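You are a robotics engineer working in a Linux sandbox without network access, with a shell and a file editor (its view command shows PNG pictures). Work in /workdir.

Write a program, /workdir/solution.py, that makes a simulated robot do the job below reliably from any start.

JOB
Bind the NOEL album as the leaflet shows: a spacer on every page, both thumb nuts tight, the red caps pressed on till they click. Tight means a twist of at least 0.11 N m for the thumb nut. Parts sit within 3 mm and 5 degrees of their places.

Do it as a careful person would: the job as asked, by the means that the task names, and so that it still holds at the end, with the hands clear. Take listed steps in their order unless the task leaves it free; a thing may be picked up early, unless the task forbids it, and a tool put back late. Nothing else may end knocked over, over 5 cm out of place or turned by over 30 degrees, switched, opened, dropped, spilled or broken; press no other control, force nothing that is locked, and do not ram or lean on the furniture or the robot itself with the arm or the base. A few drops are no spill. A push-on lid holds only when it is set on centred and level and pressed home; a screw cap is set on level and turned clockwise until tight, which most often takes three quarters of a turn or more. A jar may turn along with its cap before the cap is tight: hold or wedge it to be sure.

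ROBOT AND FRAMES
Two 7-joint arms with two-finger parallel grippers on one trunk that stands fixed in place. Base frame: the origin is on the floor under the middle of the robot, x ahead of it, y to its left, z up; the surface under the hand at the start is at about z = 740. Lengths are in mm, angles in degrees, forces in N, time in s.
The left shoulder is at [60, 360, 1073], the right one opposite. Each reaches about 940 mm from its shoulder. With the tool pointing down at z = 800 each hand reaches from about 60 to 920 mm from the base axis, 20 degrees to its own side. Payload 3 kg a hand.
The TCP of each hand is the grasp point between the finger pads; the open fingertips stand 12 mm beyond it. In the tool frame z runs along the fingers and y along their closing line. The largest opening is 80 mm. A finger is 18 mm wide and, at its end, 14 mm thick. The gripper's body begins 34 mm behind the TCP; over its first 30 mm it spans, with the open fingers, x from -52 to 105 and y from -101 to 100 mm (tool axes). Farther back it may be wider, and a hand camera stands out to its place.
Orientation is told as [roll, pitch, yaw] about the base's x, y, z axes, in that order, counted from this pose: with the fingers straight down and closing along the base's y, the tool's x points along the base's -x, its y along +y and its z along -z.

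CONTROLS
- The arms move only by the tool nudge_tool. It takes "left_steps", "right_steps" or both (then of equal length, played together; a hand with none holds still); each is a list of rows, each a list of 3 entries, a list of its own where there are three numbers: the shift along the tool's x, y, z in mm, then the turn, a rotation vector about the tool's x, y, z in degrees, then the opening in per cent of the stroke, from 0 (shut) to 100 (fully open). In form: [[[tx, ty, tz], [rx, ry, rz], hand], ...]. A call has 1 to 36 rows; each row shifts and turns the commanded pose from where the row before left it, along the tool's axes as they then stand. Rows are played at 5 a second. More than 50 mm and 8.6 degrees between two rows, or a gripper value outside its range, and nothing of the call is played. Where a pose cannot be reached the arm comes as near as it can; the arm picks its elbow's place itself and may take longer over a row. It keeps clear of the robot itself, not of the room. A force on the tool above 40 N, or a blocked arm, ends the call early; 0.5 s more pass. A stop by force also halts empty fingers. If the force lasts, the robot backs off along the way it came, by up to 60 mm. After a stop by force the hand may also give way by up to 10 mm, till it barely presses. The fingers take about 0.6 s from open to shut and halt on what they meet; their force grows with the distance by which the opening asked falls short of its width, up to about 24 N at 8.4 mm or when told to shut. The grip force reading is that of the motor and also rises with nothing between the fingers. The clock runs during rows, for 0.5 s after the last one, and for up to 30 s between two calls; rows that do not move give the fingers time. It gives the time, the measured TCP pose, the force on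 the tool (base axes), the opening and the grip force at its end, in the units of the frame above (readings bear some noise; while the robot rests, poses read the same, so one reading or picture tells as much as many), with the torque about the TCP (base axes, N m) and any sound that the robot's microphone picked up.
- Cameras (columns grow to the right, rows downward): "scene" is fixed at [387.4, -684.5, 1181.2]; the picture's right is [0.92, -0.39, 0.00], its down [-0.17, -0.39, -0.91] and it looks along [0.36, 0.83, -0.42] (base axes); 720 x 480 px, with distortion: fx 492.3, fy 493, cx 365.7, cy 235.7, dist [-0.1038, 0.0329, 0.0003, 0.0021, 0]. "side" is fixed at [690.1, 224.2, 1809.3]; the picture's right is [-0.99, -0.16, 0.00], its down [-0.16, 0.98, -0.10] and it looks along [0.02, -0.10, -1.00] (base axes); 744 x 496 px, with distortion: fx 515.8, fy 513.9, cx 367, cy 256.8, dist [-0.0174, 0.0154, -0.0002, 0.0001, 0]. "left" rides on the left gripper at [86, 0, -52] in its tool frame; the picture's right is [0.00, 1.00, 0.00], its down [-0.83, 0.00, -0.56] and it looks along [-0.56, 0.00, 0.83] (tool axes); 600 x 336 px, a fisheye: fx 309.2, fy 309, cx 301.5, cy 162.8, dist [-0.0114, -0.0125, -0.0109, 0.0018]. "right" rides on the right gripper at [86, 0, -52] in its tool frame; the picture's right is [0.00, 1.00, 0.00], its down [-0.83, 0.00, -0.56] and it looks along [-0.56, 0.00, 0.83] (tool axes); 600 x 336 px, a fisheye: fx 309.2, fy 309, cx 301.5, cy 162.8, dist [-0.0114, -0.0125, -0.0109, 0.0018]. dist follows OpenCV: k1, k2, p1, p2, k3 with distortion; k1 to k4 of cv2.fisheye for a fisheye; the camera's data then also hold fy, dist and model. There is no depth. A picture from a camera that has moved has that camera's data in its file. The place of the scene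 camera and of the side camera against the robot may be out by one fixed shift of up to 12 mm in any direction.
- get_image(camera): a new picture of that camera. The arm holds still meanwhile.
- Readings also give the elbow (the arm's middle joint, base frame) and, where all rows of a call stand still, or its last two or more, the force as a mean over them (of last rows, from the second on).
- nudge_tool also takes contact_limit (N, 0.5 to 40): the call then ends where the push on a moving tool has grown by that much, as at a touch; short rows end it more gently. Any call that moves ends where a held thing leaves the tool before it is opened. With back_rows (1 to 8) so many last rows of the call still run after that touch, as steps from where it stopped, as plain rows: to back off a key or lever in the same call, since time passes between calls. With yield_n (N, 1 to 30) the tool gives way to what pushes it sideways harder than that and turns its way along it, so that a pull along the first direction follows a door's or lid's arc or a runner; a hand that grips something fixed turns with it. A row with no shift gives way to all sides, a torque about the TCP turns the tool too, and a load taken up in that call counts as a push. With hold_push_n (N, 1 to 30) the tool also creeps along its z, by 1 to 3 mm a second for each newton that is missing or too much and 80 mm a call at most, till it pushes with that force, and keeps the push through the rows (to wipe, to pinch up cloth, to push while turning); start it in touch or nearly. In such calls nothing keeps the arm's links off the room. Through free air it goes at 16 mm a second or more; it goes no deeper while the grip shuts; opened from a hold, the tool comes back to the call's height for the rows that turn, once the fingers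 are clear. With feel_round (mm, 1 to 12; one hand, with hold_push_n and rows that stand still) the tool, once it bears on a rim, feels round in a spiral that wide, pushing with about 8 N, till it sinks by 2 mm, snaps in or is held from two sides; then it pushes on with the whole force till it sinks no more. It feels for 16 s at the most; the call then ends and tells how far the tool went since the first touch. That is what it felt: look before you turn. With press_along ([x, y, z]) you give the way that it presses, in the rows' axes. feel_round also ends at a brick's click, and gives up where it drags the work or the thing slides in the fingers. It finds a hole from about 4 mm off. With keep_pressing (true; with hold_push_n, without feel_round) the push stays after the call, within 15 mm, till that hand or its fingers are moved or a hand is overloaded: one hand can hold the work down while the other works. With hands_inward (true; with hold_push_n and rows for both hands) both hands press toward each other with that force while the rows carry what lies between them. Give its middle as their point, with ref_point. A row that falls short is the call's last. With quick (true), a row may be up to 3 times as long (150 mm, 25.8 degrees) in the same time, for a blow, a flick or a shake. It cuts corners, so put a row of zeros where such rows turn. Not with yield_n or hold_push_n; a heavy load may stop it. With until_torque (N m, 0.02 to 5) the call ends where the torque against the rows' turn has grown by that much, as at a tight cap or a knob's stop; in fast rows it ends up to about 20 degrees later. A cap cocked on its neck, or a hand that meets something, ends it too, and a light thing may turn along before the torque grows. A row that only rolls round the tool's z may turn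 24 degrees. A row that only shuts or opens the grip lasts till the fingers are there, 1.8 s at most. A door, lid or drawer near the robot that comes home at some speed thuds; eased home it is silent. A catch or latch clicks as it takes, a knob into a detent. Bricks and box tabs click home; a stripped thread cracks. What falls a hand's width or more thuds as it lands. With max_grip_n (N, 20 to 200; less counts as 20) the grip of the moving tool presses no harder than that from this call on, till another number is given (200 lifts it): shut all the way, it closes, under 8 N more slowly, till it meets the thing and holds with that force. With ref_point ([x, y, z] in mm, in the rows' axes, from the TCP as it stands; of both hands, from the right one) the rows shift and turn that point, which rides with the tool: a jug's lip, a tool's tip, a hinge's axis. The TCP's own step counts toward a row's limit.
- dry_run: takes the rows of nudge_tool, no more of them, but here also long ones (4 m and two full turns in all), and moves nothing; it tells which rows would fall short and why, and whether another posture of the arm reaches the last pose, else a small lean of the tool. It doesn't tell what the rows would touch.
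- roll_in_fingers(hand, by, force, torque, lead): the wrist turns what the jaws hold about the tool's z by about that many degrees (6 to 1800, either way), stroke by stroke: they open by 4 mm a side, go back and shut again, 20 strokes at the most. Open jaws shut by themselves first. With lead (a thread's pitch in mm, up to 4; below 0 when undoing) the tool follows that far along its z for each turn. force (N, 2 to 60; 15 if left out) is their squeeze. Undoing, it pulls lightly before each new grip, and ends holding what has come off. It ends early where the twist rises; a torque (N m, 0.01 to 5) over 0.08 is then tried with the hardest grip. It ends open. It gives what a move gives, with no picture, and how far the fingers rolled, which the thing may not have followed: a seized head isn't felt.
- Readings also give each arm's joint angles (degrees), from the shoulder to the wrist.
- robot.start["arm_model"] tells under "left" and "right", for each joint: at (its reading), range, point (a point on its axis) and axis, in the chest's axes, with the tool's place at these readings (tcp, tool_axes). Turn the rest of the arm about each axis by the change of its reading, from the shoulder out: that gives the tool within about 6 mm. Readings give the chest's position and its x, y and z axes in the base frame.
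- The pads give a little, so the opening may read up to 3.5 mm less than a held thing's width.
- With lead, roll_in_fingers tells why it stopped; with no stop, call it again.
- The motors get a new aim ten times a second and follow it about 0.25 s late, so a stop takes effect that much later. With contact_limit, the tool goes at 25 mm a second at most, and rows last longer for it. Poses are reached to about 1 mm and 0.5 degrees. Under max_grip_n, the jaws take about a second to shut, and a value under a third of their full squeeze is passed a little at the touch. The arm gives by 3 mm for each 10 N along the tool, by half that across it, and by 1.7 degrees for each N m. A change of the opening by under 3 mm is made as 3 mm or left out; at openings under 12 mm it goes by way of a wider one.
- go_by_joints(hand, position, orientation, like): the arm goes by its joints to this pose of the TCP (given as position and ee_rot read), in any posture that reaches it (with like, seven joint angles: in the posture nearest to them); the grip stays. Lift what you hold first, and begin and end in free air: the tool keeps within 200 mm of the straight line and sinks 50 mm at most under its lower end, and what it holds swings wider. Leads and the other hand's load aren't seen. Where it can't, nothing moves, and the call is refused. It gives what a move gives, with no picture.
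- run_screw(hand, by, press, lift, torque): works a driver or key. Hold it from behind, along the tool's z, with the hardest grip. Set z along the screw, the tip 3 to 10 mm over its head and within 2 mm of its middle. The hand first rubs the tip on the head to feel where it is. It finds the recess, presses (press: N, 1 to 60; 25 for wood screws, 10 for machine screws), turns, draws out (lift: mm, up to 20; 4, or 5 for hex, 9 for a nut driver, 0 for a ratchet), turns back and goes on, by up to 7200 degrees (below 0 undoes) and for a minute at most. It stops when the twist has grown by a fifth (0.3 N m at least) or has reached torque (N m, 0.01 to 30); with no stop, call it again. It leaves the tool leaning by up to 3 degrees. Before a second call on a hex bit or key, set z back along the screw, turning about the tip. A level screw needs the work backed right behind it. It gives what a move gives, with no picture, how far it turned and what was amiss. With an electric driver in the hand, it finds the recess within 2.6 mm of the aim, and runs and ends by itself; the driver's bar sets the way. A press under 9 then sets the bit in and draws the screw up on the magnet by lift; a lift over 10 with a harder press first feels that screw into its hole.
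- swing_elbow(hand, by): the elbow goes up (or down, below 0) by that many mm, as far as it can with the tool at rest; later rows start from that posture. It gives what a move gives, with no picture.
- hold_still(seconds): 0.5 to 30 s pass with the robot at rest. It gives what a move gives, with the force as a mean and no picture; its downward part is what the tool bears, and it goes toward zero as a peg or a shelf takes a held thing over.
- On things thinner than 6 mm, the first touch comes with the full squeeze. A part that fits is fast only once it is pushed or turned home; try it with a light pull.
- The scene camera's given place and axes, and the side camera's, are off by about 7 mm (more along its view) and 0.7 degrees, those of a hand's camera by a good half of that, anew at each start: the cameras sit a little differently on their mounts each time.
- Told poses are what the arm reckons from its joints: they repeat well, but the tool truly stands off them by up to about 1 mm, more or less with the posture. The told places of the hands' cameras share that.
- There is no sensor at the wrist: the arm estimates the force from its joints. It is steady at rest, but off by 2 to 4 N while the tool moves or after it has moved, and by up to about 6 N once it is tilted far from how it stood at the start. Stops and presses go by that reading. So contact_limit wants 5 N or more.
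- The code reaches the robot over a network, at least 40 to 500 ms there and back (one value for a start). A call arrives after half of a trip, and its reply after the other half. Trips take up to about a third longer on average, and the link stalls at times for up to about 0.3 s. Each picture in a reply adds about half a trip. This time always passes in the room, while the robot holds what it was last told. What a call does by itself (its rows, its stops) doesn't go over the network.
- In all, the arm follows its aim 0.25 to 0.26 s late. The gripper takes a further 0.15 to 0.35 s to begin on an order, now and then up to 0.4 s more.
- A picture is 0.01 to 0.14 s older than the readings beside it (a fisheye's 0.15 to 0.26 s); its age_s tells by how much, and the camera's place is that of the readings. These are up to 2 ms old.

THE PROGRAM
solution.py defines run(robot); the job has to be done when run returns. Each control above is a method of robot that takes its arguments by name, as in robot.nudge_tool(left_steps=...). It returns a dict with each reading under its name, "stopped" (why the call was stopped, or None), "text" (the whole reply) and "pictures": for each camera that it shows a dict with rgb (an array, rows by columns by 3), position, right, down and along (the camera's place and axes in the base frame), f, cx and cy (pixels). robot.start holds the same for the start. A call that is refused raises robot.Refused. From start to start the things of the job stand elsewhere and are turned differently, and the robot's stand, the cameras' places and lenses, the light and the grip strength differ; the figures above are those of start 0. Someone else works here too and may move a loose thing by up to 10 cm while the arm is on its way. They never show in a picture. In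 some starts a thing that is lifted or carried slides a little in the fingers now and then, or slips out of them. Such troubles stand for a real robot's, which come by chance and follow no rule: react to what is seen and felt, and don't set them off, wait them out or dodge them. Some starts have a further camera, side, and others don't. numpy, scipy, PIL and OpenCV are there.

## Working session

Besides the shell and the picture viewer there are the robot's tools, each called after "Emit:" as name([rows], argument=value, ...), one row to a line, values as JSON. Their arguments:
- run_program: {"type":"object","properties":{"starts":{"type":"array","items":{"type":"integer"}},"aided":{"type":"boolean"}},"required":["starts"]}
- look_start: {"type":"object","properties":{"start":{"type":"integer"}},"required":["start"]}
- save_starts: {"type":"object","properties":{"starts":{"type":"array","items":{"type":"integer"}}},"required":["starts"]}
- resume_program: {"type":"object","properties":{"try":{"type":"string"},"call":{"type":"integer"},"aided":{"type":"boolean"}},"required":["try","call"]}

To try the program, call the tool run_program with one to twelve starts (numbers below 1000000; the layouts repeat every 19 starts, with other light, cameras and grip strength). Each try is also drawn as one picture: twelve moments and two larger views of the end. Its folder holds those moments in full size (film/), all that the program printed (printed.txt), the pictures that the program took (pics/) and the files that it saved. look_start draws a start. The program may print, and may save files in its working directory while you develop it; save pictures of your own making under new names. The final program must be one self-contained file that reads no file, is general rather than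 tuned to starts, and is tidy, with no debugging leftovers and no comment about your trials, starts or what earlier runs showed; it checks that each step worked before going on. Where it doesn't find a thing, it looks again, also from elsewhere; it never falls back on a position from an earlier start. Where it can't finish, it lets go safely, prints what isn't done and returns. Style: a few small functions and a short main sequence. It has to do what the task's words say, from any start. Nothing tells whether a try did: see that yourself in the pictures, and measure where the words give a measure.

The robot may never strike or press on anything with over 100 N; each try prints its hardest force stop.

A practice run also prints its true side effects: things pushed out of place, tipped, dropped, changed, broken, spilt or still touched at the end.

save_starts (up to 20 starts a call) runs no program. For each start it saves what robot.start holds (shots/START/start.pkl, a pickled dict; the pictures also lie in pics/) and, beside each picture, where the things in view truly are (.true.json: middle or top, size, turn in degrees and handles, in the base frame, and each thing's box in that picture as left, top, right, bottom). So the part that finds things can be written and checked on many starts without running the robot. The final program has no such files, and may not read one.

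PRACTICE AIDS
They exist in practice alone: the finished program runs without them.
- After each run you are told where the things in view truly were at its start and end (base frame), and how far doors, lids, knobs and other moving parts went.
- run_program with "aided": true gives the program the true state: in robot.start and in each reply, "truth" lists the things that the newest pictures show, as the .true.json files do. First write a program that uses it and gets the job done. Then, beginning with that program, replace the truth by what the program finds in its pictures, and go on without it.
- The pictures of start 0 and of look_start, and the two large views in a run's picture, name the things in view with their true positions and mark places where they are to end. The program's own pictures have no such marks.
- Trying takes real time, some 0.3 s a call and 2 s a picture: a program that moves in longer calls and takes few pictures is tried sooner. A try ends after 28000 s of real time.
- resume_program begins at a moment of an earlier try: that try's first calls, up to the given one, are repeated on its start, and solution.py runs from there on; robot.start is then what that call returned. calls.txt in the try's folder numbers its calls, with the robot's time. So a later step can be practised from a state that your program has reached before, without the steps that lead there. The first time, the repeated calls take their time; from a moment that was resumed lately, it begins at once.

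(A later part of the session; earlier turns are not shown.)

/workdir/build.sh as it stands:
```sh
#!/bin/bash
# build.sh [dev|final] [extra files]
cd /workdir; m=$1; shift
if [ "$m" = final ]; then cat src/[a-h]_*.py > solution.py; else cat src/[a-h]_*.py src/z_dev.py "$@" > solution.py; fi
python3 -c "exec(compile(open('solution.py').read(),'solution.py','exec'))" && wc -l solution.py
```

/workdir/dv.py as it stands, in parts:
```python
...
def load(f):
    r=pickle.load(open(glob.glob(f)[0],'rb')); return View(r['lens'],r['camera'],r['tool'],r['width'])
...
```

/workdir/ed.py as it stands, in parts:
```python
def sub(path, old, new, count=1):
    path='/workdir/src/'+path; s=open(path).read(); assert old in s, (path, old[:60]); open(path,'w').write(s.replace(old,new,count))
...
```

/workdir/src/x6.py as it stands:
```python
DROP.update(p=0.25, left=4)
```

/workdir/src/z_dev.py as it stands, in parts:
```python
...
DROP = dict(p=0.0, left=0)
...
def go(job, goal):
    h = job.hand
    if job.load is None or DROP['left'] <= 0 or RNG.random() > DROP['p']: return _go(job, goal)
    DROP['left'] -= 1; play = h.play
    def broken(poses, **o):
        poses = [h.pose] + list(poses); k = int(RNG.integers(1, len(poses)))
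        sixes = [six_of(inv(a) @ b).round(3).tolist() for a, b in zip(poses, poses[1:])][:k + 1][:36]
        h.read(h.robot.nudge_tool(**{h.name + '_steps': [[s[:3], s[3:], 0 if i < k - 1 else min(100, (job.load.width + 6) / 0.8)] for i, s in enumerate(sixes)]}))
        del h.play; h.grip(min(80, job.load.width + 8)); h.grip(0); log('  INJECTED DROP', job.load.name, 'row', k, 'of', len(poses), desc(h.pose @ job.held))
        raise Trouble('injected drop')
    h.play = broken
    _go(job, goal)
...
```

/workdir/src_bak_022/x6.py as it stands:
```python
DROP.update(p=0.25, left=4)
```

```bash
cd /workdir && cat src/d_bench.py src/d_measure.py
```

```text
# ------------------------------------------------------------------ the bench

def box_corners(pose, box, margin):
    x0, x1, y0, y1, top = box
    return carry(pose, [(x0 - margin, y0 - margin, top), (x1 + margin, y0 - margin, top),
                        (x1 + margin, y1 + margin, top), (x0 - margin, y1 + margin, top)])


def covers_of(part, margin):
    """Level polygons that cover a part from above."""
    if isinstance(part, Flat):
        return [box_corners(part.pose, box, margin) for box in part.boxes()]
    radius = part.radius if part.upright else np.hypot(part.radius, part.height / 2)
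    top = part.centre[2] + (part.height / 2 if part.upright else part.radius)
    return [ring(part.centre, radius + margin, top, 16)[:, :3]]


def relief(polygons):
    """A function that tells the height of the highest polygon, or of the table, at any points."""
    heights, corner = np.full((900, 2000), TABLE_TOP, np.float32), np.array([300, -1000])
    for polygon in sorted(polygons, key=lambda p: p[:, 2].max()):
        cells = np.round(16 * (polygon[:, :2] - corner))[:, ::-1].astype(np.int32)
        cv2.fillConvexPoly(heights, cells, polygon[:, 2].max(), shift=4)

    def height(points):
        cells = np.clip(np.round(points[..., :2] - corner).astype(int), 0, np.subtract(heights.shape, 1))
        return heights[cells[..., 0], cells[..., 1]]
    return height


def zone(parts, margin):
    """A function that tells which points lie on or beside any of the parts."""
    height = relief([polygon for part in parts for polygon in covers_of(part, margin)])
    return lambda points: height(points) > TABLE_TOP


class Bench:
    """What is known about the things on the table."""

    def __init__(self, pose):
        self.board = Flat("board", (-420, 420), 150, 6, BLUE, corner=0.1, holes=(), pose=pose)
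        self.back, self.pages, self.spacers, self.cover, self.label = make_kit()
        self.flats = [self.back, *self.pages, self.cover, *self.spacers, self.label]
        self.nuts = [Knob("thumb nut", 8.5, 12, ((0, 0.14), (0.05, 0.32))) for _ in range(2)]
        self.caps = [Knob("cap", 7, 9, ((0.65, 3), (0.65, 3))) for _ in range(2)]
        self.knobs = self.nuts + self.caps
        self.bound, self.rests, self.row = [self.back], [], []
        self.bumps = []  # where the fingers met something

    def known(self, without=()):
        return [part for part in self.flats + self.knobs + self.rests if part.pose is not None and part not in without]

    def ground(self, without=(), margin=1.5):
        """The relief of the bench. A loose spacer or the back cover stands out more, lest it be gripped with a page on it."""
        polygons = covers_of(self.board, 2 * margin)
        for part in self.bumps + self.known(without):
            guard = 3 if part in self.spacers and part not in self.bound else 0.8 * (part is self.back)
            polygons += [polygon + [0, 0, guard * (margin > 0)] for polygon in covers_of(part, margin)]
        return relief(polygons)

    def inside(self, points):
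        """How far points lie within the board's edge."""
        return (np.divide(BOARD_SIZE, 2) - np.abs(carry(inv(self.board.pose), points)[..., :2])).min(-1)

    def floors(self, point):
        """The heights at which a nut or cap near a point may stand."""
        ground = self.ground(self.knobs, 0)
        heights, counts = np.unique(ground(np.vstack([ring(point, radius, 0, 12) for radius in (3, 6, 9, 12)])).round(), return_counts=True)
        return heights[counts > 5]

    def note_rests(self):
        """The board has pegs, and rests that stay behind when the flat parts are taken."""
        self.rests = [Flat("peg", (-2, 2), 2, 4, BLUE, pose=self.board.pose @ shift(x, y, 4)) for x, y in PEGS]
        for part in self.flats[1:]:
            if part.pose is not None and part.pose[2, 3] > BOARD_TOP + REST:
                middle, length = frame((*part.centre[:2], BOARD_TOP + REST), yaw_of(part.pose)), np.ptp(part.ends)
                if length > 90:
                    self.rests += [Flat("rest", (-4, 4), 20, REST, BLUE, pose=middle @ shift(3.5 + way * length)) for way in (-0.316, 0.316)]
                else:
                    x, y = (6, 13) if part in self.spacers else (20, 6)
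                    self.rests.append(Flat("rest", (-x, x), y, REST, BLUE, pose=middle))
                    self.row += self.rests[-1:] * (part in self.spacers)

    def note_bump(self, tool, opening):
        """Something stands under one of the fingertips."""
        for side in (-1, 1):
            self.bumps.append(Flat("bump", (-6, 6), 5, 1, DARK, pose=tool @ shift(0, side * (opening / 2 + 7), FINGER)))

    def resting(self, part, pose):
        """The pose that a flat part takes when it falls straight down from a pose."""
        middle = levelled(pose @ shift(part.middle))
        local = np.array(list(itertools.product(np.arange(*part.ends, 2.0) - part.middle, np.arange(1 - part.half, part.half, 2.0))))
        heights = self.ground([part], 0)(carry(middle, np.c_[local, 0 * local[:, 0]]))
        z, along, across = optimize.linprog([1, 0, 0], -np.c_[np.ones(len(local)), local], -heights, bounds=[(0, None)] + [(-0.5, 0.5)] * 2).x
        tilt = spin(*np.degrees(np.arctan([across, -along])))
        return frame((*middle[:2, 3], z), yaw_of(pose)) @ tilt @ shift(-part.middle, 0, part.thick)

    def fit_flat(self, view, part, rough):
        """Refine a rough pose from above, trying also how the part would lie on what is there."""
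        pose, agreed = fit(view, edges_of(part), rough, (4, 4, 0, 0, 0, 3), (4, 4, 3, 0.3, 0.3, 3))
        results = [(levelled(pose), agreed)]
        if self.rests:
            pixel = view.project(carry(rough, [part.middle, 0, 0]))
            for _ in range(2):
                rough = self.resting(part, rough)
                centre = carry(rough, [part.middle, 0, 0])
                rough = shift(*view.onto(pixel, centre[2]) - centre) @ rough
            results.append(fit(view, edges_of(part), rough, (9, 5, 0, 0, 0, 3), (5, 5, 3, 3, 2, 3)))
        return max(results, key=lambda result: result[1])

    def find_flats(self, views, wanted, yaws=range(0, 180, 5)):
        """Give the wanted flat parts their poses from pictures taken from above."""
        found = []
        for part, view in itertools.product({part.name: part for part in wanted}.values(), views):
            count = 2 + sum(part.name == other.name for other in self.flats)
            centre = view.onto([view.lens["cx"], view.lens["cy"]], BOARD_TOP + part.thick + REST * (part is not self.back))
            for likeness, rough in match(view, part, centre, yaws, count):
                if likeness > 0.35 and self.near(carry(rough, [part.middle, 0, 0])):
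                    pose, agreed = self.fit_flat(view, part, rough)
                    found.append((likeness + agreed - norm(view.eye(pose @ shift(part.middle))[:2]) / 1500, part.name, pose))
        for score, name, pose in sorted(found, key=lambda f: -f[0]):
            part = next((part for part in wanted if part.name == name and part.pose is None), None)
            if part and score > 0.85 and not self.taken(part, pose):
                part.pose = pose

    def near(self, point):
        """Whether a point lies on the board or on the table beside it, short of the leaflet."""
        x, y, _ = carry(inv(self.board.pose), point)
        return abs(x) < self.board.ends[1] + 110 and -self.board.half - 45 < y < self.board.half + 12

    def taken(self, part, pose):
        """Whether a known part lies at that pose. One that fell may lie on others."""
        others = self.known(self.knobs + self.rests)
        if part.fallen:
            return any(norm((other.pose - pose)[:2, 3]) < 12 for other in others if part in self.spacers)
        middle_line = carry(pose, [(x, 0, 0) for x in np.linspace(part.ends[0] + 6, part.ends[1] - 6, 12)])
        return zone(others, 0)(middle_line).mean() > 0.3

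    def knob_spots(self, views, knob):
        """Where pictures from above suggest that a nut or cap stands, likeliest first, with the likelihood."""
        found, disc = [], np.argwhere(norm(np.indices((11, 11)) - 5, axis=0) < 5.5) - 5
        ground, taken = self.ground(self.knobs, 0), zone([other for other in self.knobs if other.pose is not None], 6)
        for view in views:
            image, valid, points = view.plan(frame(view.onto([view.lens["cx"], view.lens["cy"]], BOARD_TOP + 8)), (260, 300), 1.0)
            bare = view.without((part.pose, part.extent) for part in self.known())
            score = roundness(image) * ndimage.minimum_filter(valid, 13, mode="constant")
            for cell in np.argwhere((score == ndimage.maximum_filter(score, 13)) & (score > 0.35)):
                point = points[tuple(cell)]
                pixel = view.project(point[None])
                for _ in range(2):
                    point = view.onto(pixel[0], ground(point) + 8)
                slant = norm(point[:2] - view.camera[:2, 3]) / (view.camera[2, 3] - point[2])
                doubt = 1.5 * knob.discord(image[tuple((cell + disc).T)]) + 0.1 * slant ** 2 + 0.3 * (not bare.sees(pixel)[0])
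                if self.near(point) and not taken(point):
                    found.append((score[tuple(cell)] - doubt, point - [0, 0, 8]))
        spots = []
        for likelihood, point in sorted(found, key=lambda f: -f[0]):
            if all(norm(point[:2] - other[:2]) > 13 for _, other in spots):
                spots.append((likelihood, point))
        return spots

    def move_album(self, motion):
        for part in self.bound:
            part.pose = motion @ part.pose

    def move_board(self, pose):
        """Note that the board has slid, and the loose things on it too."""
        motion = frame((*pose[:2, 3], BOARD_TOP), yaw_of(pose)) @ inv(self.board.pose)
        for part in [part for part in self.known(self.bound) if self.inside(part.centre) > 0] + [self.board]:
            part.pose = motion @ part.pose

    def busy(self, without):
        """A function that tells which points the fingers or a flat part may yet need."""
        loose = [part for part in self.flats if part.pose is not None and part not in self.bound + without]
        beside, lane = zone(loose + [self.back], 34), zone(self.row, 56 if set(loose) & set(self.pages) else 0)
        return lambda points: beside(points) | lane(points)

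    def free_spots(self, part):
        """Points of the board with room for the fingers all round, those in easy reach of both hands first."""
        points = carry(self.board.pose, [(x, y, 0) for x in range(-390, 391, 15) for y in range(-120, 121, 15)])
        points = points[~zone(self.known([part]), 26)(points) & ~self.busy([part])(points)]
        return sorted(points, key=lambda point: point[0] + 0.7 * abs(point[1]))


# ------------------------------------------------------------------ close looks

def measure_flat(view, part, rough, bench, others=()):
    """The pose of a loose flat part in a close picture, or None if it is not about where the rough pose has it.

    Other pictures of it help to tell how it is tilted."""
    def sunk(pose):
        rim = carry(pose, outline(part.ends, part.half, 0.1, -part.thick)[:, :3])
        return (np.where(bench.inside(rim) > 0, BOARD_TOP, TABLE_TOP) - rim[:, 2]).max(initial=0)

    model, doubt = edges_of(part), (5, 5, 4, 5, 3, 3)
    results = [fit(view, model, rough, (6, 6, 0, 0, 0, 3), (5, 5, 2, 0.5, 0.5, 3))]
    if results[0][1] < 0.62 or others:
        ends = [rough, rough @ shift(2 * part.middle) @ spin(z=180)] if part.middle else [rough]
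        guesses = [end @ shift(z=z) @ spin(roll) for end in ends for z in (-6, 0, 6) for roll in (-8, 0, 8)]
        results += [fit(view, model, guess, (6, 6, 0, 0, 0, 3), doubt) for guess in guesses + [bench.resting(part, results[0][0])]]
    if others:
        results = [refine([view, *others], model, pose, doubt) for pose, _ in results]
    pose, agreed = max(results, key=lambda result: result[1] - sunk(result[0]) / 80)
    return shift(z=sunk(pose)) @ pose if agreed > 0.5 else None


def end_on(hand, knob):
    """A tool pose from which the camera looks at one end of a lying nut or cap, if it can at the mouth."""
    toward = yaw_of(knob.pose @ spin(y=-90))
    poses = [frame(knob.centre + [0, 0, 38], toward + turn) @ DOWN for turn in (0, 25, -25, 180)]
    return hand.leaning(next(pose for pose in poses if abs(hand.twist(pose)) <= 156))


def hole_doubt(view, knob, pose):
    """How far the end that faces the camera disagrees with the pose: only the mouth has a dark hole."""
    eye = view.eye(pose)
    image, _, _ = view.plan(pose @ shift(z=knob.height * (eye[2] > 0)), (5, 5), 0.25)
    radius = norm(np.indices(image.shape[:2]) - 20, axis=0) / 4
    grey = image.sum(2)
    dark = np.clip((0.9 - np.percentile(grey[radius < 2.5], 20) / np.median(grey[radius > 3.8])) / 0.35, 0, 1)
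    return abs(dark - (eye[2] < 0)) * min(1.0, 2 * abs(eye[2]) / norm(eye))


def colour_doubt(view, knob, pose):
    body = np.vstack([ring((0, 0), knob.radius / 2, z * knob.height, 12)[:, :3] for z in (0.1, 0.3, 0.5, 0.7)])
    return knob.discord(view.sample(view.rgb, view.project(carry(pose, body))[None])[0])


def measure_knob(view, knob, rough, bench):
    """The pose of a nut or cap in a close picture, or None if it is not about where the rough pose has it."""
    model, centre, results = edges_of(knob), carry(rough, [0, 0, knob.height / 2]), []
    was = 90 * round(tilt_of(rough) / 90)
    ground, floors = bench.ground(bench.knobs, 0), bench.floors(centre)
    for tilt, turns in ((0, [0]), (180, [0]), (90, range(0, 360, 20))):
        reach, doubt = ((0, 12, 12, 0, 0, 0), (0.7, 8, 8, 10, 0.1, 0.1)) if tilt == 90 else ((12, 12, 0, 0, 0, 0), (8, 8, 0.7, 0.1, 0.1, 0.1))
        for floor, turn in itertools.product(floors, turns):
            pose, agreed = fit(view, model, knob.posed((*centre[:2], floor), yaw_of(rough @ spin(y=-was)) + turn, tilt), reach, doubt)
            if abs(ground(ring(carry(pose, [0, 0, knob.height / 2]), 3, 0, 12)).max() - floor) < 2:
                flaws = 0.3 * hole_doubt(view, knob, pose) + 1.5 * colour_doubt(view, knob, pose) + 0.09 * (tilt == 90 != was)
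                results.append((agreed - flaws, pose))
        if any(score > 0.6 for score, _ in results):
            break
    score, pose = max(results, key=lambda result: result[0], default=(0, None))
    return pose if score > 0.44 else None


def measure_held(view, part, held, play):
    """The pose of a part in the fingers. A flat one may have swivelled in them, and shifted by some play."""
    if isinstance(part, Knob):
        return fit(view, edges_of(part), view.tool @ held, (2, 2, 0, 0, 0, 0), (2, 2, 0.02, 0.1, 0.1, 0.1))
    pivot = shift(inv(held)[0, 3])
    model = lambda eye: edges_of(part)(carry(pivot, eye)) - np.r_[pivot[:3, 3], 0, 0, 0]
    pose, agreed = fit(view, model, view.tool @ held @ pivot, (play, play / 2, 1.5, 0, 6, 0),
                       np.add((play, play / 5, 1.5, 1, 4, play / 3), 0.03))
    return pose @ inv(pivot), agreed


def measure_pinned(views, knob, seat):
    """Where a nut or cap stands on its pin, from the lines of sight to its top; None if it is not there."""
    top, sighted = np.array([0, 0, 0.85 * knob.height]), False
    weights, total = np.diag([1.0, 1.0, 0.0]), np.zeros(3)
    for view in views:
        pose, agreed = fit(view, edges_of(knob), seat @ shift(z=2.5), (1.5, 1.5, 3, 0, 0, 0), (1.5, 1.5, 2, 0.1, 0.1, 0.1))
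        if agreed - colour_doubt(view, knob, pose) > 0.42:
            point = carry(inv(seat) @ pose, top)
            ray = (point - view.eye(seat)) / norm(point - view.eye(seat))
            across = 25 * (np.eye(3) - np.outer(ray, ray))
            weights, total, sighted = weights + across, total + across @ point, True
    return seat @ shift(*np.linalg.solve(weights, total) - top) if sighted else None


def measure_seated(view, part):
    """The pose of a flat part that should lie in its seat, but may hang higher on the pins."""
    if part.pattern is not None:
        return trace(view, part, part.pose @ shift(z=2), 6, 5)
    return fit(view, edges_of(part), part.pose @ shift(z=7), (1, 1, 10, 0, 0, 0), (0.1, 0.1, 3, 0.5, 2, 0.7))
```

```bash
cd /workdir && cat src/e_plan.py
```

```text
# ------------------------------------------------------------------ choosing grips and places

SPARE = 12.0  # the fingers open this much wider than a part before they take it


def gap(ground, tool, width):
    """How far a hand that is about to grip something of a width stands above the things under it."""
    points = carry(tool, underside(width, width + SPARE))
    return (points[:, 2] - ground(points)).min()


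def handiest(grips):
    return [grip for _, grip in sorted(grips, key=lambda g: g[0])]


def flat_grips(part, final, rolls=(0, 1.5, -1.5, 3, -3, 4.5, -4.5), pitches=(0, 5, -5)):
    """Tool poses in a flat part's frame, handiest first. A final grip keeps the holes in view."""
    if final:
        best, spots = (46, range(22, 53, 6)) if part.ends[1] > 50 else (0, [0])
    else:
        best, spots = part.middle, range(part.ends[0] + 12, part.ends[1] - 11, 6)
    grips = []
    for flip, roll, pitch in itertools.product((0,) if final else (0, 180), rolls, pitches):
        tool = spin(roll, pitch) @ spin(z=flip) @ shift(z=FINGER) @ DOWN
        for x, lap in itertools.product(spots, (2.5, 1, -0.8, 1.3 - part.thick)):
            sink = part.thick + lap + part.half * abs(np.sin(np.radians(roll)))
            cost = abs(x - best) / 15 + abs(roll) + abs(pitch) / 4 + (2.5 - lap) ** 2 / 2 + flip / 1000
            grips.append((cost, shift(x, 0, -sink) @ tool))
    return handiest(grips)


def knob_grip(tips, pitch, aside=0.0):
    """A tool pose in the frame of an upright nut or cap, with the fingertips at a height."""
    return shift(z=tips) @ spin(y=pitch) @ shift(aside, 0, FINGER) @ DOWN


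def upright_grips(knob, pitches, asides):
    """Tool poses in the frame of an upright nut or cap, handiest first."""
    return handiest((abs(pitch) / 5 + abs(aside) + (tips - 2.5) ** 2 / 2, spin(z=yaw) @ knob_grip(tips, pitch, aside))
                    for yaw, pitch, aside, tips in itertools.product(range(0, 360, 15), pitches, asides, (2.5, 3.5, 5.5, 7))
                    if tips <= knob.height - 5)


def any_grips(part):
    """The grips with which a part may be moved from where it lies, handiest first."""
    if isinstance(part, Flat):
        plumb = -np.degrees(np.arcsin(part.pose[2, 1]))
        return flat_grips(part, False) + flat_grips(part, False, [roll for roll in plumb + np.arange(-3, 4) if 5 < abs(roll) < 17])
    if part.upright:
        return upright_grips(part, (0, 5, -5, 12, -12, 20), (0, 3, -3, 5.5, -5.5))
    middle, tilt = shift(z=part.height / 2), 90 * round(tilt_of(part.pose) / 90)
    return handiest((-lean / 10 - depth, middle @ spin(y=lean - tilt) @ spin(z=flip) @ shift(z=FINGER - depth) @ DOWN)
                    for lean, flip, depth in itertools.product((38, 32, 25, 0), (0, 180), (2.5, 1, 0)))


def final_grips(hand, part, seat):
    """The grips with which a hand can bring a part to its seat, handiest first.

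    At the end of the arm's reach, a flat part may have to lean a little, and a nut or cap is gripped aslant."""
    if isinstance(part, Knob):
        shares = {pitch: np.mean([hand.can(seat @ spin(z=yaw) @ knob_grip(3, pitch)) for yaw in range(0, 360, 5)])
                  for pitch in (0, -4, 4, -8, 8, -12, -16)}
        return upright_grips(part, [pitch for pitch, share in shares.items() if share >= 0.7 * max(shares.values())], [0])
    grips = flat_grips(part, True)
    leans = [tilt_of(inv(seat @ grip) @ hand.leaning(seat @ grip, seat[:3, 3], 6)) for grip in grips]
    return handiest((lean, grip) for lean, grip in zip(np.round(leans), grips) if lean < 6)


def serves(hand, ground, part, tool, leeway=0.0):
    return hand.can(tool, leeway) and gap(ground, tool, part.width) >= 0.6 - leeway


def first_serving(hand, ground, part, pose, grips):
    """The first of some final grips with which a hand can take a part from a pose, if there is one."""
    if tilt_of(pose) < 45:
        return next((grip for grip in grips if serves(hand, ground, part, pose @ grip)), None)


def flat_stands(bench, part):
    """Poses in which a flat part lies firmly on the row of spacers and their rests, or else on the board.

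    With each come the poses in which it may be let go: flat, or with one edge raised if it is held aslant."""
    ground = bench.ground([part], 0)
    taken = zone(bench.known([part] + bench.row + [spacer for spacer in bench.spacers if spacer not in bench.bound]), 5)
    local = np.array(list(itertools.product(np.arange(*part.ends, 2.0), np.arange(-part.half, part.half + 1, 2.0), [0])))
    level = frame((0, 0, 0), yaw_of(bench.back.pose))
    spots = [rest.centre + level[:3, 0] * along for along in sorted(range(-30, 30, 5), key=abs) for rest in bench.row]
    for spot in spots + bench.free_spots(part):
        pose = shift(*spot[:2]) @ level @ shift(-part.middle)
        points = carry(pose, local)
        heights = ground(points)
        bearing = local[heights > heights.max() - 1.5] - [part.middle, 0, 0]
        margin = [min(20, np.ptp(part.ends) / 15), 6] if part.photo is None else [20, 6]
        if (bearing[:, :2].min(0) <= np.negative(margin)).all() and (bearing[:, :2].max(0) >= margin).all() and not taken(points).any():
            pose = shift(z=heights.max() + part.thick) @ pose
            yield pose, [pose @ shift(z=part.half * abs(np.sin(np.radians(roll)))) @ spin(roll) for roll in (0, 5, -5, 10, -10, 15, -15)]


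def knob_stands(bench, knob):
    """Free places for a nut or cap: how it will stand there, and the poses in which it may be let go.

    One that lies or stands on its head is let go leaning, so that it tips over by a quarter turn in all, or else as it is."""
    tilt = 90 * round(tilt_of(knob.pose) / 90)
    yaws = yaw_of(knob.pose @ spin(y=-tilt)) + np.array(sorted(range(-180, 180, 15), key=abs))
    for spot in bench.free_spots(knob):
        yield knob.posed(spot, yaws[0], max(0, tilt - 90)), [knob.posed(spot, yaw, max(0, tilt - 62)) for yaw in yaws]
        if tilt:
            yield knob.posed(spot, yaws[0], tilt), [knob.posed(spot, yaws[0], tilt)]


def relay_plan(bench, hands, binder, part, finals):
    """A hand, its grip, the pose to let go in and the pose that the part then takes.

    There the binding hand can take the part with one of the final grips; with none given, any free place will do."""
    ground, holders = bench.ground([part]), []
    for hand in hands:
        grips = (grip for grip in any_grips(part) if serves(hand, ground, part, part.pose @ grip))
        holders += [(hand, grip) for grip in itertools.islice(grips, 40)]
    stands = (flat_stands if isinstance(part, Flat) else knob_stands)(bench, part)
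    for stand, releases in itertools.islice(stands, 250 if holders else 0):
        reaching = [(hand, grip) for hand, grip in holders if hand.slack(stand @ DOWN) > -30]
        if reaching and (not finals or first_serving(binder, ground, part, stand, finals) is not None):
            for (hand, grip), release in itertools.product(reaching, releases):
                if serves(hand, ground, part, release @ grip):
                    return hand, grip, release, stand
    return None


def drag_plan(bench, hands, part):
    """A hand, the pose in which its shut fingers bear on a flat part, and a free way to where the part can be gripped."""
    ground, bare, grips = bench.ground([part]), bench.ground([part], 0), flat_grips(part, False, [0], [0])
    rim = carry(part.pose, outline(np.add(part.ends, (1.5, -1.5)), part.half - 1.5, 0.1, -part.thick)[:, :3])
    for length, heading in itertools.product(range(14, 80, 8), range(0, 360, 15)):
        way = carry(spin(z=heading), [length, 0, 0])
        stages = np.linspace(0, 1.1, 12)[:, None, None] * way
        if (bare(rim + stages) > np.maximum(rim[:, 2] + 1, bare(rim))).any() or (bare(rim + way) != BOARD_TOP).any():
            continue
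        stand = shift(*way[:2], BOARD_TOP + part.thick - part.pose[2, 3]) @ levelled(part.pose)
        for hand in (hand for hand in hands if first_serving(hand, ground, part, stand, grips) is not None):
            tool = fingertips(hand, ground, part.centre + [0, 0, 3 * bool(part.photo)])
            points = carry(tool, underside(0, 0)) + stages
            if hand.can(tool) and (points[..., 2] > ground(points) + 0.5).all():
                return hand, tool, way
    return None


def easiest_seat(hand, ground, width, seats, grip):
    """Of seats that differ only in their turn, the one that leaves the hand most room."""
    def ease(seat):
        tool = seat @ grip
        return min(hand.slack(tool), 9) - abs(hand.twist(tool)) / 100 - 50 * (abs(hand.twist(tool)) > 150) + 5 * min(gap(ground, tool, width), 0)
    return max(seats, key=ease)


def fingertips(hand, ground, point):
    """The handiest pose of the shut fingers with their tips at a point."""
    tips = shift(z=FINGER) @ DOWN
    return hand.leaning(easiest_seat(hand, ground, 0, [frame(point, yaw) for yaw in range(0, 360, 10)], tips) @ tips, point)


def screwing_axis(hand, seat):
    """The seat of a nut, leant as little toward a distant shoulder as the nut's play allows."""
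    tool = seat @ shift(z=15) @ DOWN
    return hand.leaning(tool, seat[:3, 3], 1.5) @ inv(tool) @ seat


def longest_stroke(hand, axis, grip):
    """The longest clockwise stroke that a hand can make with a grip on a nut: its angle and the nut's pose at its start."""
    def fine(yaw):
        tool = axis @ spin(z=-yaw) @ grip
        return hand.can(tool, 1) and abs(hand.twist(tool)) < 150

    yaws = max((list(yaws) for good, yaws in itertools.groupby(np.arange(0, 720, 7.5), fine) if good), key=len, default=[0])
    return min(270, yaws[-1] - yaws[0]), axis @ spin(z=-yaws[0])
```

```bash
cd /workdir && cat src/f_job.py
```

```text
# ------------------------------------------------------------------ the job

class Job:
    def __init__(self, robot):
        self.robot = robot
        self.hands = [Hand(robot, "left"), Hand(robot, "right")]
        self.hand = self.binder = self.bench = self.load = self.held = None
        self.level = 0.0

    def use(self, hand):
        """Let one hand work, with the other out of its way."""
        for other in self.hands:
            if other is not hand:
                other.park()
        self.hand, hand.parked = hand, False
        return hand

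    def go(self, goal):
        """Travel to a tool pose, just high enough to clear everything on the way."""
        hand, points = self.hand, underside(0, 80)
        if isinstance(self.load, Flat):
            points = np.vstack([points, carry(self.held, outline(self.load.ends, self.load.half, 0.1, -self.load.thick)[:, :3])])
        ground, need = self.bench.ground([self.load], 9), BOARD_TOP + 24 + FINGER
        for pose in hand.path(hand.pose, goal, 12):
            there = carry(pose, points)
            need = max(need, pose[2, 3] + (ground(there) - there[:, 2]).max() + 10)
        hand.travel(goal, need)

    def touch(self, tool, above):
        """Lower the shut fingers from above toward a pose until they meet something. Gives how far over the pose that is."""
        self.hand.opening = 0
        self.go(shift(z=above) @ tool)
        self.hand.feel(shift(z=-5) @ tool, 5, pace=2)
        return (self.hand.pose - tool)[2, 3]

    # ---- finding things

    def overview(self, hand, along, across=-20):
        """A picture of the board from above."""
        spot = carry(self.bench.board.pose, [along, across, 255])
        self.use(hand).travel(frame(spot, 180) @ spin(y=25) @ DOWN, 900)
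        return hand.look()

    def survey(self):
        """Calibrate both cameras and find all parts."""
        bench = self.bench = Bench(find_board([hand.look() for hand in self.hands]))
        views = []
        for hand in self.hands[::-1]:
            yaw = calibrate(self.use(hand), bench.board.pose @ shift(-150 * hand.side, -35))
            bench.board.pose = frame(bench.board.pose[:3, 3], yaw)
            views += [self.overview(hand, -along * hand.side) for along in (340, 110)]
        doubt = (9, 9, 0.2, 0.05, 0.05, 0.3)
        rough, _ = fit(views[1], edges_of(bench.board), frame(find_board(views)[:3, 3], yaw), (21, 21, 0, 0, 0, 0), doubt)
        bench.move_board(refine(views, edges_of(bench.board), rough, doubt)[0])
        bench.find_flats(views, bench.flats, [yaw % 180])
        bench.note_rests()
        for part in bench.flats:
            self.locate(part)
        self.find_posts()
        for knob in bench.knobs:
            self.find_knob(knob, views, 0.6, [])

    def follow_board(self):
        """The board is loose: see where it has slid to."""
        board = self.bench.board
        view = self.overview(self.hand, -300 * self.hand.side)
        pose, agreed = fit(view, edges_of(board), board.pose, (15, 15, 0, 0, 0, 2), (9, 9, 0.2, 0.05, 0.05, 1))
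        if agreed > 0.5:
            self.bench.move_board(pose)

    def nearest(self, point):
        """The hands, the one that reaches a point more easily first."""
        return sorted(self.hands, key=lambda hand: -hand.slack(shift(*point) @ DOWN))

    def close_up(self, point):
        """A picture of a point from close by."""
        hand = self.use(self.nearest(point)[0])
        hand.opening = 60
        self.go(hand.leaning(frame(point + [0, 0, 56], hand.heading(point) - 20 * hand.side) @ DOWN, most=25))
        return hand.look()

    def find_knob(self, knob, views, least, barren):
        """Look closely where pictures from above suggest a nut or cap. Places without it are noted as barren."""
        for likelihood, point in self.bench.knob_spots(views, knob)[:8]:
            if knob.pose is None and likelihood > least and all(norm(point - other) > 10 for other in barren):
                knob.pose = measure_knob(self.close_up(point), knob, frame(point), self.bench)
                barren.append(point)

    def find_flat(self, part, views):
        """Look closely where pictures from above show a flat part."""
        self.bench.find_flats(views, [part])
        if part.pose is not None and part is not self.bench.back:
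            above = min(views, key=lambda view: norm(view.eye(part.pose @ shift(part.middle))))
            part.pose = measure_flat(self.close_up(part.centre), part, part.pose, self.bench, [above])

    def locate(self, part, near=None):
        """Search for a part whose place is not known: first near a point, then all over."""
        bench, barren = self.bench, []
        rounds = [(0.56, (300, 80, -80, -300), -20), (0.48, (400, 220, 20, -160, -340), -90), (0.3, (360, 130, -130, -340), 30)]
        if near is not None:
            along = np.clip(carry(inv(bench.board.pose), near)[0], -380, 380)
            rounds.insert(0, (0.6, (along - 35, along + 35), -40))
        for least, alongs, across in rounds:
            if part.pose is not None:
                return
            views = []
            for along in alongs:
                side = np.sign(carry(bench.board.pose, [along, 0, 0])[1] + 120 * self.hand.side)
                views.append(self.overview(self.hands[int(side < 0)], along, across))
            if isinstance(part, Flat):
                self.find_flat(part, views)
            else:
                self.find_knob(part, views, least, barren)
        if part.pose is None:
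            raise Trouble(f"the {part.name} was not found")

    def find_posts(self):
        """Measure the back cover from close by; the hand that reaches its posts best will bind."""
        back = self.bench.back
        ends = [back.pose, back.pose @ shift(2 * back.middle) @ spin(z=180)]
        for end in sorted(ends, key=lambda pose: -pose[:3, 0] @ self.bench.board.pose[:3, 0]):
            goal = end @ shift(50, 0, 65) @ DOWN
            self.binder = self.use(max(self.hands, key=lambda hand: hand.slack(goal)))
            self.binder.travel(self.binder.leaning(goal), 840)
            view = self.binder.look()
            pose, agreed = fit(view, edges_of(back), end, (15, 6, 0, 0, 0, 1.5), (5, 5, 2, 0.3, 0.3, 2))
            if min(agreed, refine([view], lambda eye: post_edges(eye, 2), pose, [0.3] * 6)[1]) > 0.4:
                back.pose = levelled(pose)
                return
        raise Trouble("the posts were not found")

    def inspect(self, part, grip):
        """Look at a loose part from just above a grip. Tells whether it lies about as was thought."""
        hand, before = self.hand, part.pose
        hand.opening = part.width + SPARE if isinstance(part, Flat) else 45
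        lying = isinstance(part, Knob) and abs(part.pose[2, 2]) < 0.5
        self.go(end_on(hand, part) if lying else hand.leaning(shift(z=30) @ part.pose @ grip))
        view = hand.look()
        part.pose = (measure_flat if isinstance(part, Flat) else measure_knob)(view, part, before, self.bench)
        if part.pose is None:
            self.locate(part, before[:3, 3])
            return False
        if part is self.bench.cover:
            part.pattern = tints(view, part, part.pose)
        change = six_of(inv(before) @ part.pose)
        return norm(change[:3]) < 7 and norm(change[3:]) < 8 and serves(hand, self.bench.ground([part]), part, part.pose @ grip, 1)

    # ---- moving things

    def pick(self, part, grip):
        hand, bench, goal = self.hand, self.bench, part.pose @ grip
        hand.opening = part.width + SPARE
        hand.move(shift(z=15) @ goal, pace=15, rest=1)
        bare = isinstance(part, Flat) and gap(lambda points: BOARD_TOP, goal, part.width) < 2.2
        touched = hand.feel(shift(z=-3) @ goal, 5, pace=2) if bare else hand.feel(goal)
        if not touched:
            hand.settle([0, 0, 0], goal[:3, 3], 0.7)
        if hand.pose[2, 3] > goal[2, 3] + 1.5:
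            bench.note_bump(hand.pose, hand.width)
            raise Trouble(f"the fingers met something beside the {part.name}")
        if touched:
            hand.lift(0.5)
        hand.grip(0)
        if not hand.holds(part):
            raise Trouble(f"the fingers missed the {part.name}")
        self.load, self.held, part.fallen, bench.bumps = part, inv(hand.pose) @ part.pose, False, []
        if isinstance(part, Knob):
            self.check_load(hand.look())
        hand.lift(22)
        if isinstance(part, Flat):
            self.check_load(hand.look())

    def check_load(self, view, play=3):
        """Measure how the part sits in the fingers."""
        hand, part = self.hand, self.load
        if not hand.holds(part):
            raise Trouble(f"the {part.name} is not in the fingers")
        pose, agreed = measure_held(view, part, self.held, play)
        if agreed < 0.4:
            raise Trouble(f"the {part.name} sits badly in the fingers")
        self.held = inv(hand.pose) @ pose

    def release(self, rise=30):
        self.hand.grip(self.load.width + SPARE - 2)
        self.load = None
        self.hand.lift(rise)

    def put(self, pose, stand):
        """Set the load down in a pose, from which it comes to stand in another."""
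        hand = self.hand
        self.go(hand.leaning(shift(z=14) @ pose @ inv(self.held)))
        with contextlib.suppress(Trouble):
            self.check_load(hand.look())
        hand.feel(shift(z=0.4) @ hand.leaning(pose @ inv(self.held)), 6)
        self.load.pose = stand
        self.release()

    def relay(self, part, finals):
        """Bring a part to a better place, if there is a way to. It stays if it is not where it was thought."""
        plan = relay_plan(self.bench, self.nearest(part.centre), self.binder, part, finals)
        if plan:
            hand, grip, release, stand = plan
            self.use(hand)
            if self.inspect(part, grip):
                self.pick(part, grip)
                self.put(release, stand)
        return plan is not None

    def drag(self, part):
        """Slide a flat part that cannot be gripped where it lies into the open, if there is a way to."""
        plan = drag_plan(self.bench, self.nearest(part.centre), part) if isinstance(part, Flat) else None
        if plan:
            hand, tool, way = plan
            self.use(hand)
            self.touch(tool, 12)
            hand.play(hand.path(hand.pose, shift(*way) @ hand.pose, 3), hold_push_n=7)
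            hand.lift(25)
            part.pose, part.fallen = None, True
            self.locate(part, hand.pose[:3, 3])
        return plan is not None

    def make_room(self, part):
        """Move the nut or cap that is most in the way of a part, or else the part itself."""
        bench = self.bench
        busy = bench.busy([])
        knobs = [knob for knob in bench.known(bench.flats + bench.rests + bench.bound)
                 if busy(knob.centre) or norm(knob.centre - part.centre) < 45]
        knobs.sort(key=lambda knob: norm(knob.centre - part.centre))
        if bench.bumps:
            bench.bumps = []
        elif not (any(self.relay(knob, []) for knob in knobs) or self.drag(part)):
            part.pose = None
            raise Trouble(f"there is no way to take the {part.name}")

    def fetch(self, part, seat):
        """Get a part into the binding hand, held so that it can go to its seat."""
        finals = final_grips(self.binder, part, seat)
        for _ in range(10):
            self.locate(part)
            if isinstance(part, Flat) and part.middle == 0 and part.pose[:3, 0] @ seat[:3, 0] < 0:
                part.pose = part.pose @ spin(z=180)
            grip = first_serving(self.binder, self.bench.ground([part]), part, part.pose, finals)
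            if grip is not None:
                self.use(self.binder)
                if self.inspect(part, grip):
                    return self.pick(part, grip)
            elif not self.relay(part, finals):
                self.make_room(part)
        raise Trouble(f"the {part.name} could not be fetched")

    # ---- mishaps

    def let_go(self):
        """Put back what the hand still holds and get it clear. Gives the part that it has lost, if any."""
        hand, part = self.hand, self.load
        if part and hand.holds(part):
            hand.grip(0)
        if part and hand.holds(part):
            return self.put(part.pose, part.pose)
        if part:
            self.load, part.pose, part.fallen = None, None, True
        hand.grip(max(hand.opening, hand.width + 10))
        hand.lift(30)
        return part

    def recover(self):
        spot = self.hand.pose[:3, 3]
        lost = self.let_go()
        self.follow_board()
        if lost:
            self.locate(lost, spot)

    def attempt(self, action, *args):
        """Carry out a step, again if it goes wrong. Tells whether it was done."""
        for tries in range(10):
            try:
                if tries:
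                    self.recover()
                action(*args)
                return True
            except (Trouble, self.robot.Refused) as trouble:
                print("Mishap:", trouble)
        return False

    def stand_clear(self):
        with contextlib.suppress(Trouble, self.robot.Refused):
            self.let_go()
            self.hand.park()

    # ---- binding

    def aim(self, pose, lowest):
        """The tool pose that holds the load in a pose, leant enough to go on down to the lowest one."""
        tool = self.hand.leaning(lowest @ inv(self.held), lowest[:3, 3])
        return self.hand.leaning(shift(*pose[:3, 3] - lowest[:3, 3]) @ tool, pose[:3, 3])

    def follow_album(self, view, base):
        """The album has play in its jig: see where the posts or the front cover now are."""
        bench = self.bench
        view = view.without((part.pose, part.extent) for part in bench.bound if part in [bench.label, *bench.knobs])
        if self.load:
            view.hide(self.hand.pose @ self.held, *self.load.extent)
        for reach in (5, 14):
            if base is bench.cover:
                pose, agreed = trace(view, base, base.pose, reach + 1)
            else:
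                posts = functools.partial(post_edges, bottom=self.level + 1)
                pose, agreed = fit(view, posts, base.pose, (reach, reach, 0, 0, 0, 0), (4, 4, 0.7, 0.05, 0.05, 0.4))
            if agreed > 0.35:
                return bench.move_album(levelled(pose) @ inv(base.pose))
        raise Trouble("the album is not where it was")

    def hover(self, base, seat, over, aside):
        """Sight the load and the pins from aside, then hold it just over them. The poses are in the base's frame."""
        hand = self.hand
        self.go(self.aim(base.pose @ shift(*aside) @ over, base.pose @ seat))
        view = hand.look()
        self.check_load(view)
        self.follow_album(view, base)
        goal = self.aim(base.pose @ shift(z=2.5) @ over, base.pose @ seat)
        hand.move(goal, pace=12, rest=2)
        hand.settle(self.held[:3, 3], (goal @ self.held)[:3, 3])

    def thread(self, part, base, seat, tips, aside):
        """Lower a flat part over two pins of the base. The seat and the pins' tips are in the base's frame."""
        hand, over = self.hand, shift(z=tips + part.thick - seat[2, 3]) @ seat
        for _ in range(4):
            self.hover(base, seat, over, aside)
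            hand.feel(shift(z=-6.5) @ hand.pose, 6, pace=2)
            self.check_load(hand.look(), play=0)
            if (inv(base.pose @ over) @ hand.pose @ self.held)[2, 3] < -2.2:
                break
            hand.lift(10)
        else:
            raise Trouble(f"the {part.name} did not go onto its pins")
        self.lower(part, base.pose @ seat)
        if base is self.bench.back:  # drawn taut on both posts, it cannot turn along with the first nut
            hand.move(shift(*1.4 * PLAY * base.pose[:3, 0]) @ hand.pose, rest=2)
        self.release(35)
        self.check_seat(part)

    def lower(self, part, seat):
        """Slide the flat part in the fingers down its pins, from a little aside if it catches."""
        hand, goal = self.hand, self.aim(seat, seat)
        goal = shift(z=max(0.6, 1.0 - gap(self.bench.ground([part], 0.5), goal, part.width))) @ goal
        for aside in ((0, 0), (0.8, 0), (-0.8, 0), (0, 0.8), (0, -0.8)):
            if hand.pose[2, 3] < goal[2, 3] + 1.5:
                break
            if any(aside):
                hand.move(shift(*(goal - hand.pose)[:2, 3] + aside, 2) @ hand.pose)
            hand.feel(shift(*aside) @ goal, 10, pace=5, rest=0)
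        part.pose = seat

    def check_seat(self, part):
        """See that a flat part has come down into its seat, or else press it down and feel. Then it is part of the album."""
        hand, bench = self.hand, self.bench
        pose, agreed = measure_seated(hand.look(), part)
        if agreed < 0.35 or pose[2, 3] > part.pose[2, 3] + 3:
            height = self.touch(fingertips(hand, bench.ground(), part.pose[:3, 3]), POST + 8 - self.level)
            hand.lift(40)
            if not -0.6 * part.thick < height < 2.5:
                part.pose, part.fallen = pose, True
                raise Trouble(f"the {part.name} does not lie in its seat")
        elif part is bench.cover:
            part.pose = levelled(pose)
        bench.bound.append(part)

    def stack(self, part):
        """Put a page, a spacer or the front cover on the posts."""
        back, seat = self.bench.back, shift(z=self.level + part.thick)
        self.fetch(part, back.pose @ seat)
        self.thread(part, back, seat, POST, (24, 0, 6))
        self.level += part.thick

    def label(self):
        """Put the label on the front cover's brads."""
        label, cover = self.bench.label, self.bench.cover
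        seat = shift(np.mean(BRADS), 0, label.thick)
        self.fetch(label, cover.pose @ seat)
        self.thread(label, cover, seat, BRAD, (30, 0, 25))

    def set_on(self, knob, seat, tip):
        """Bring the nut or cap in the fingers down until it touches its pin. The seat is in the front cover's frame."""
        hand, held = self.hand, self.held
        away = -22 * (seat @ inv(held))[:2, 0]
        self.hover(self.bench.cover, seat, shift(z=tip - seat[2, 3]) @ seat, (*away, 12))
        self.check_load(hand.look())
        if (self.held - held)[0, 3] > 0.9:  # to the camera, sliding down looks like a shift along the tool's x
            raise Trouble(f"the {knob.name} slid in the fingers")
        hand.feel(shift(z=-8) @ hand.pose, 5, pace=1.5)

    def leave(self, knob, tip):
        """Take the nut or cap in the fingers as part of the album, if it has gone over the tip of its pin."""
        pose = self.hand.pose @ self.held
        if pose[2, 3] > self.bench.cover.pose[2, 3] + tip - 0.3:
            raise Trouble(f"the {knob.name} did not go onto its pin")
        knob.pose = levelled(pose)
        self.bench.bound.append(knob)
        self.hand.grip(knob.width + SPARE - 2)
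        self.load = None

    def unbind(self, knob):
        self.bench.bound.remove(knob)
        knob.fallen, knob.fast = True, False
        raise Trouble(f"the {knob.name} is not on its pin")

    def gauge(self, knob, spot, views=()):
        """Measure a nut or cap on the pin at a spot of the front cover. Gives how high it stands over its seat."""
        bench, hand = self.bench, self.use(self.binder)
        if norm((hand.pose - knob.pose)[:3, 3]) > 50:
            hand.opening = 30
            self.go(hand.leaning(bench.cover.pose @ frame(spot) @ shift(z=45) @ DOWN))
        for _ in range(2):
            views = [*views, hand.look()]
            self.follow_album(views[-1], bench.cover)
            seat = bench.cover.pose @ frame(spot)
            pose = measure_pinned(views, knob, seat)
            if pose is not None or knob.fast:
                knob.pose = knob.pose if pose is None else pose
                return knob.pose[2, 3] - seat[2, 3]
            hand.lift(20)
        self.unbind(knob)

    def start_nut(self, nut, spot):
        """Set a thumb nut on the post at a spot of the front cover and give it its first turn."""
        hand, cover = self.binder, self.bench.cover
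        axis = screwing_axis(hand, cover.pose @ frame(spot))
        self.fetch(nut, axis)
        angle, start = longest_stroke(hand, axis, inv(self.held))
        seat = inv(cover.pose) @ start
        self.set_on(nut, seat, STUD)
        hand.screw(cover.pose @ seat, angle)
        self.leave(nut, STUD)

    def regrip(self, nut, spot):
        """Take a nut that is on its post anew. Gives its height, its axis and the angle that the hand can turn."""
        hand, cover = self.binder, self.bench.cover
        axis = screwing_axis(hand, cover.pose @ frame(spot))
        grips = [knob_grip(4 - pitch / 7, pitch) for pitch in (0, -4, -8, -12, -16)]
        angle, start, grip = max(((*longest_stroke(hand, axis, grip), grip) for grip in grips), key=lambda plan: plan[0])
        behind = hand.look()
        hand.move(shift(*(nut.pose - start)[:3, 3]) @ start @ grip, pace=10, rest=2)
        height = self.gauge(nut, spot, [behind])
        start = shift(*(nut.pose - start)[:3, 3] - [0, 0, min(height, 0)]) @ start
        hand.settle([0, 0, 0], (start @ grip)[:3, 3])
        hand.grip(0)
        if not hand.holds(nut):
            self.unbind(nut)
        nut.fast |= height < 3.6
        return height, start, angle

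    def screw(self, nut, spot):
        """Screw a thumb nut down until two more turns hardly lower it, and the hand feels a twist well over the one asked."""
        hand, turned, heights = self.binder, 0, {}
        if nut not in self.bench.bound:
            self.start_nut(nut, spot)
        else:
            self.gauge(nut, spot)
        while turned < 5500:
            heights[turned], axis, angle = self.regrip(nut, spot)
            earlier = [height for then, height in heights.items() if then <= turned - 700]
            down = heights[turned] < 1.6 and earlier and earlier[-1] < heights[turned] + 0.7
            stalled = hand.screw(axis, angle, **({"until_torque": 0.16} if down else {}))
            hand.grip(nut.width + SPARE - 2)
            if down and stalled:
                hand.lift(30)
                return self.follow_board()
            turned += max(angle, 60)
        raise Trouble("the thumb nut does not get tight")

    def press(self, cap, spot):
        """Press a cap onto the brad at a spot of the front cover until it clicks."""
        hand, cover = self.binder, self.bench.cover
        seats = [frame(spot, yaw) for yaw in range(0, 360, 10)]
        if cap not in self.bench.bound:
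            self.fetch(cap, cover.pose @ frame(spot))
            seat = easiest_seat(hand, self.bench.ground([cap]), cap.width, [cover.pose @ seat for seat in seats], inv(self.held))
            self.set_on(cap, inv(cover.pose) @ seat, BRAD)
            cap.fast = hand.push(28)
            self.leave(cap, BRAD)
            hand.lift(20)
        for taps in range(4):
            if self.gauge(cap, spot) < (1.8 if cap.fast else 0.9) and (cap.fast or taps > 1):
                return
            self.tap(cap)
        raise Trouble("the cap does not click home")

    def tap(self, cap):
        """Press on the top of a cap with the fingers shut."""
        hand = self.use(self.binder)
        self.touch(fingertips(hand, self.bench.ground(), carry(cap.pose, [0, 0, cap.height])), 5)
        cap.fast |= hand.push(30)
        hand.lift(12)
        hand.grip(30)


def run(robot):
    job = Job(robot)
    surveyed, bench = job.attempt(job.survey), job.bench
    spacers = sorted(bench.spacers, key=lambda spacer: -job.binder.side * spacer.centre[1]) if surveyed else bench.spacers
    steps = [(part, job.stack, part) for part in [*itertools.chain(*zip(bench.pages, spacers)), bench.cover]]
    steps += [(nut, job.screw, nut, (-PLAY, y, 0)) for nut, y in zip(bench.nuts, (-PITCH, PITCH))]
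    steps += [(bench.label, job.label)]
    steps += [(cap, job.press, cap, (x, 0, bench.label.thick)) for cap, x in zip(bench.caps, BRADS)]
    while surveyed and steps and job.attempt(*steps[0][1:]):
        steps.pop(0)
    job.stand_clear()
    print("Not done: " + ", ".join(part.name for part, *_ in steps) if steps else "The album is bound.")
```

```bash
cd /workdir && python3 - <<'E'
from ed import *
sub('src/z_dev.py' if False else 'z_dev.py', "RNG.random() > DROP['p']:", "RNG.random() > DROP['p'] * (2.5 if isinstance(job.load, Knob) or job.load.name in ('label', 'front cover') else 1):")
E
echo "DROP.update(p=0.14, left=4)" > src/x6.py; ./build.sh dev src/x6.py; cat ed.py
```

```text
1870 solution.py
def sub(path, old, new, count=1):
    path='/workdir/src/'+path; s=open(path).read(); assert old in s, (path, old[:60]); open(path,'w').write(s.replace(old,new,count))
def swap(path, start, end, new):
    path='/workdir/src/'+path; s=open(path).read(); a=s.index(start); b=s.index(end,a+1) if end else len(s); open(path,'w').write(s[:a]+new+s[b:])
```

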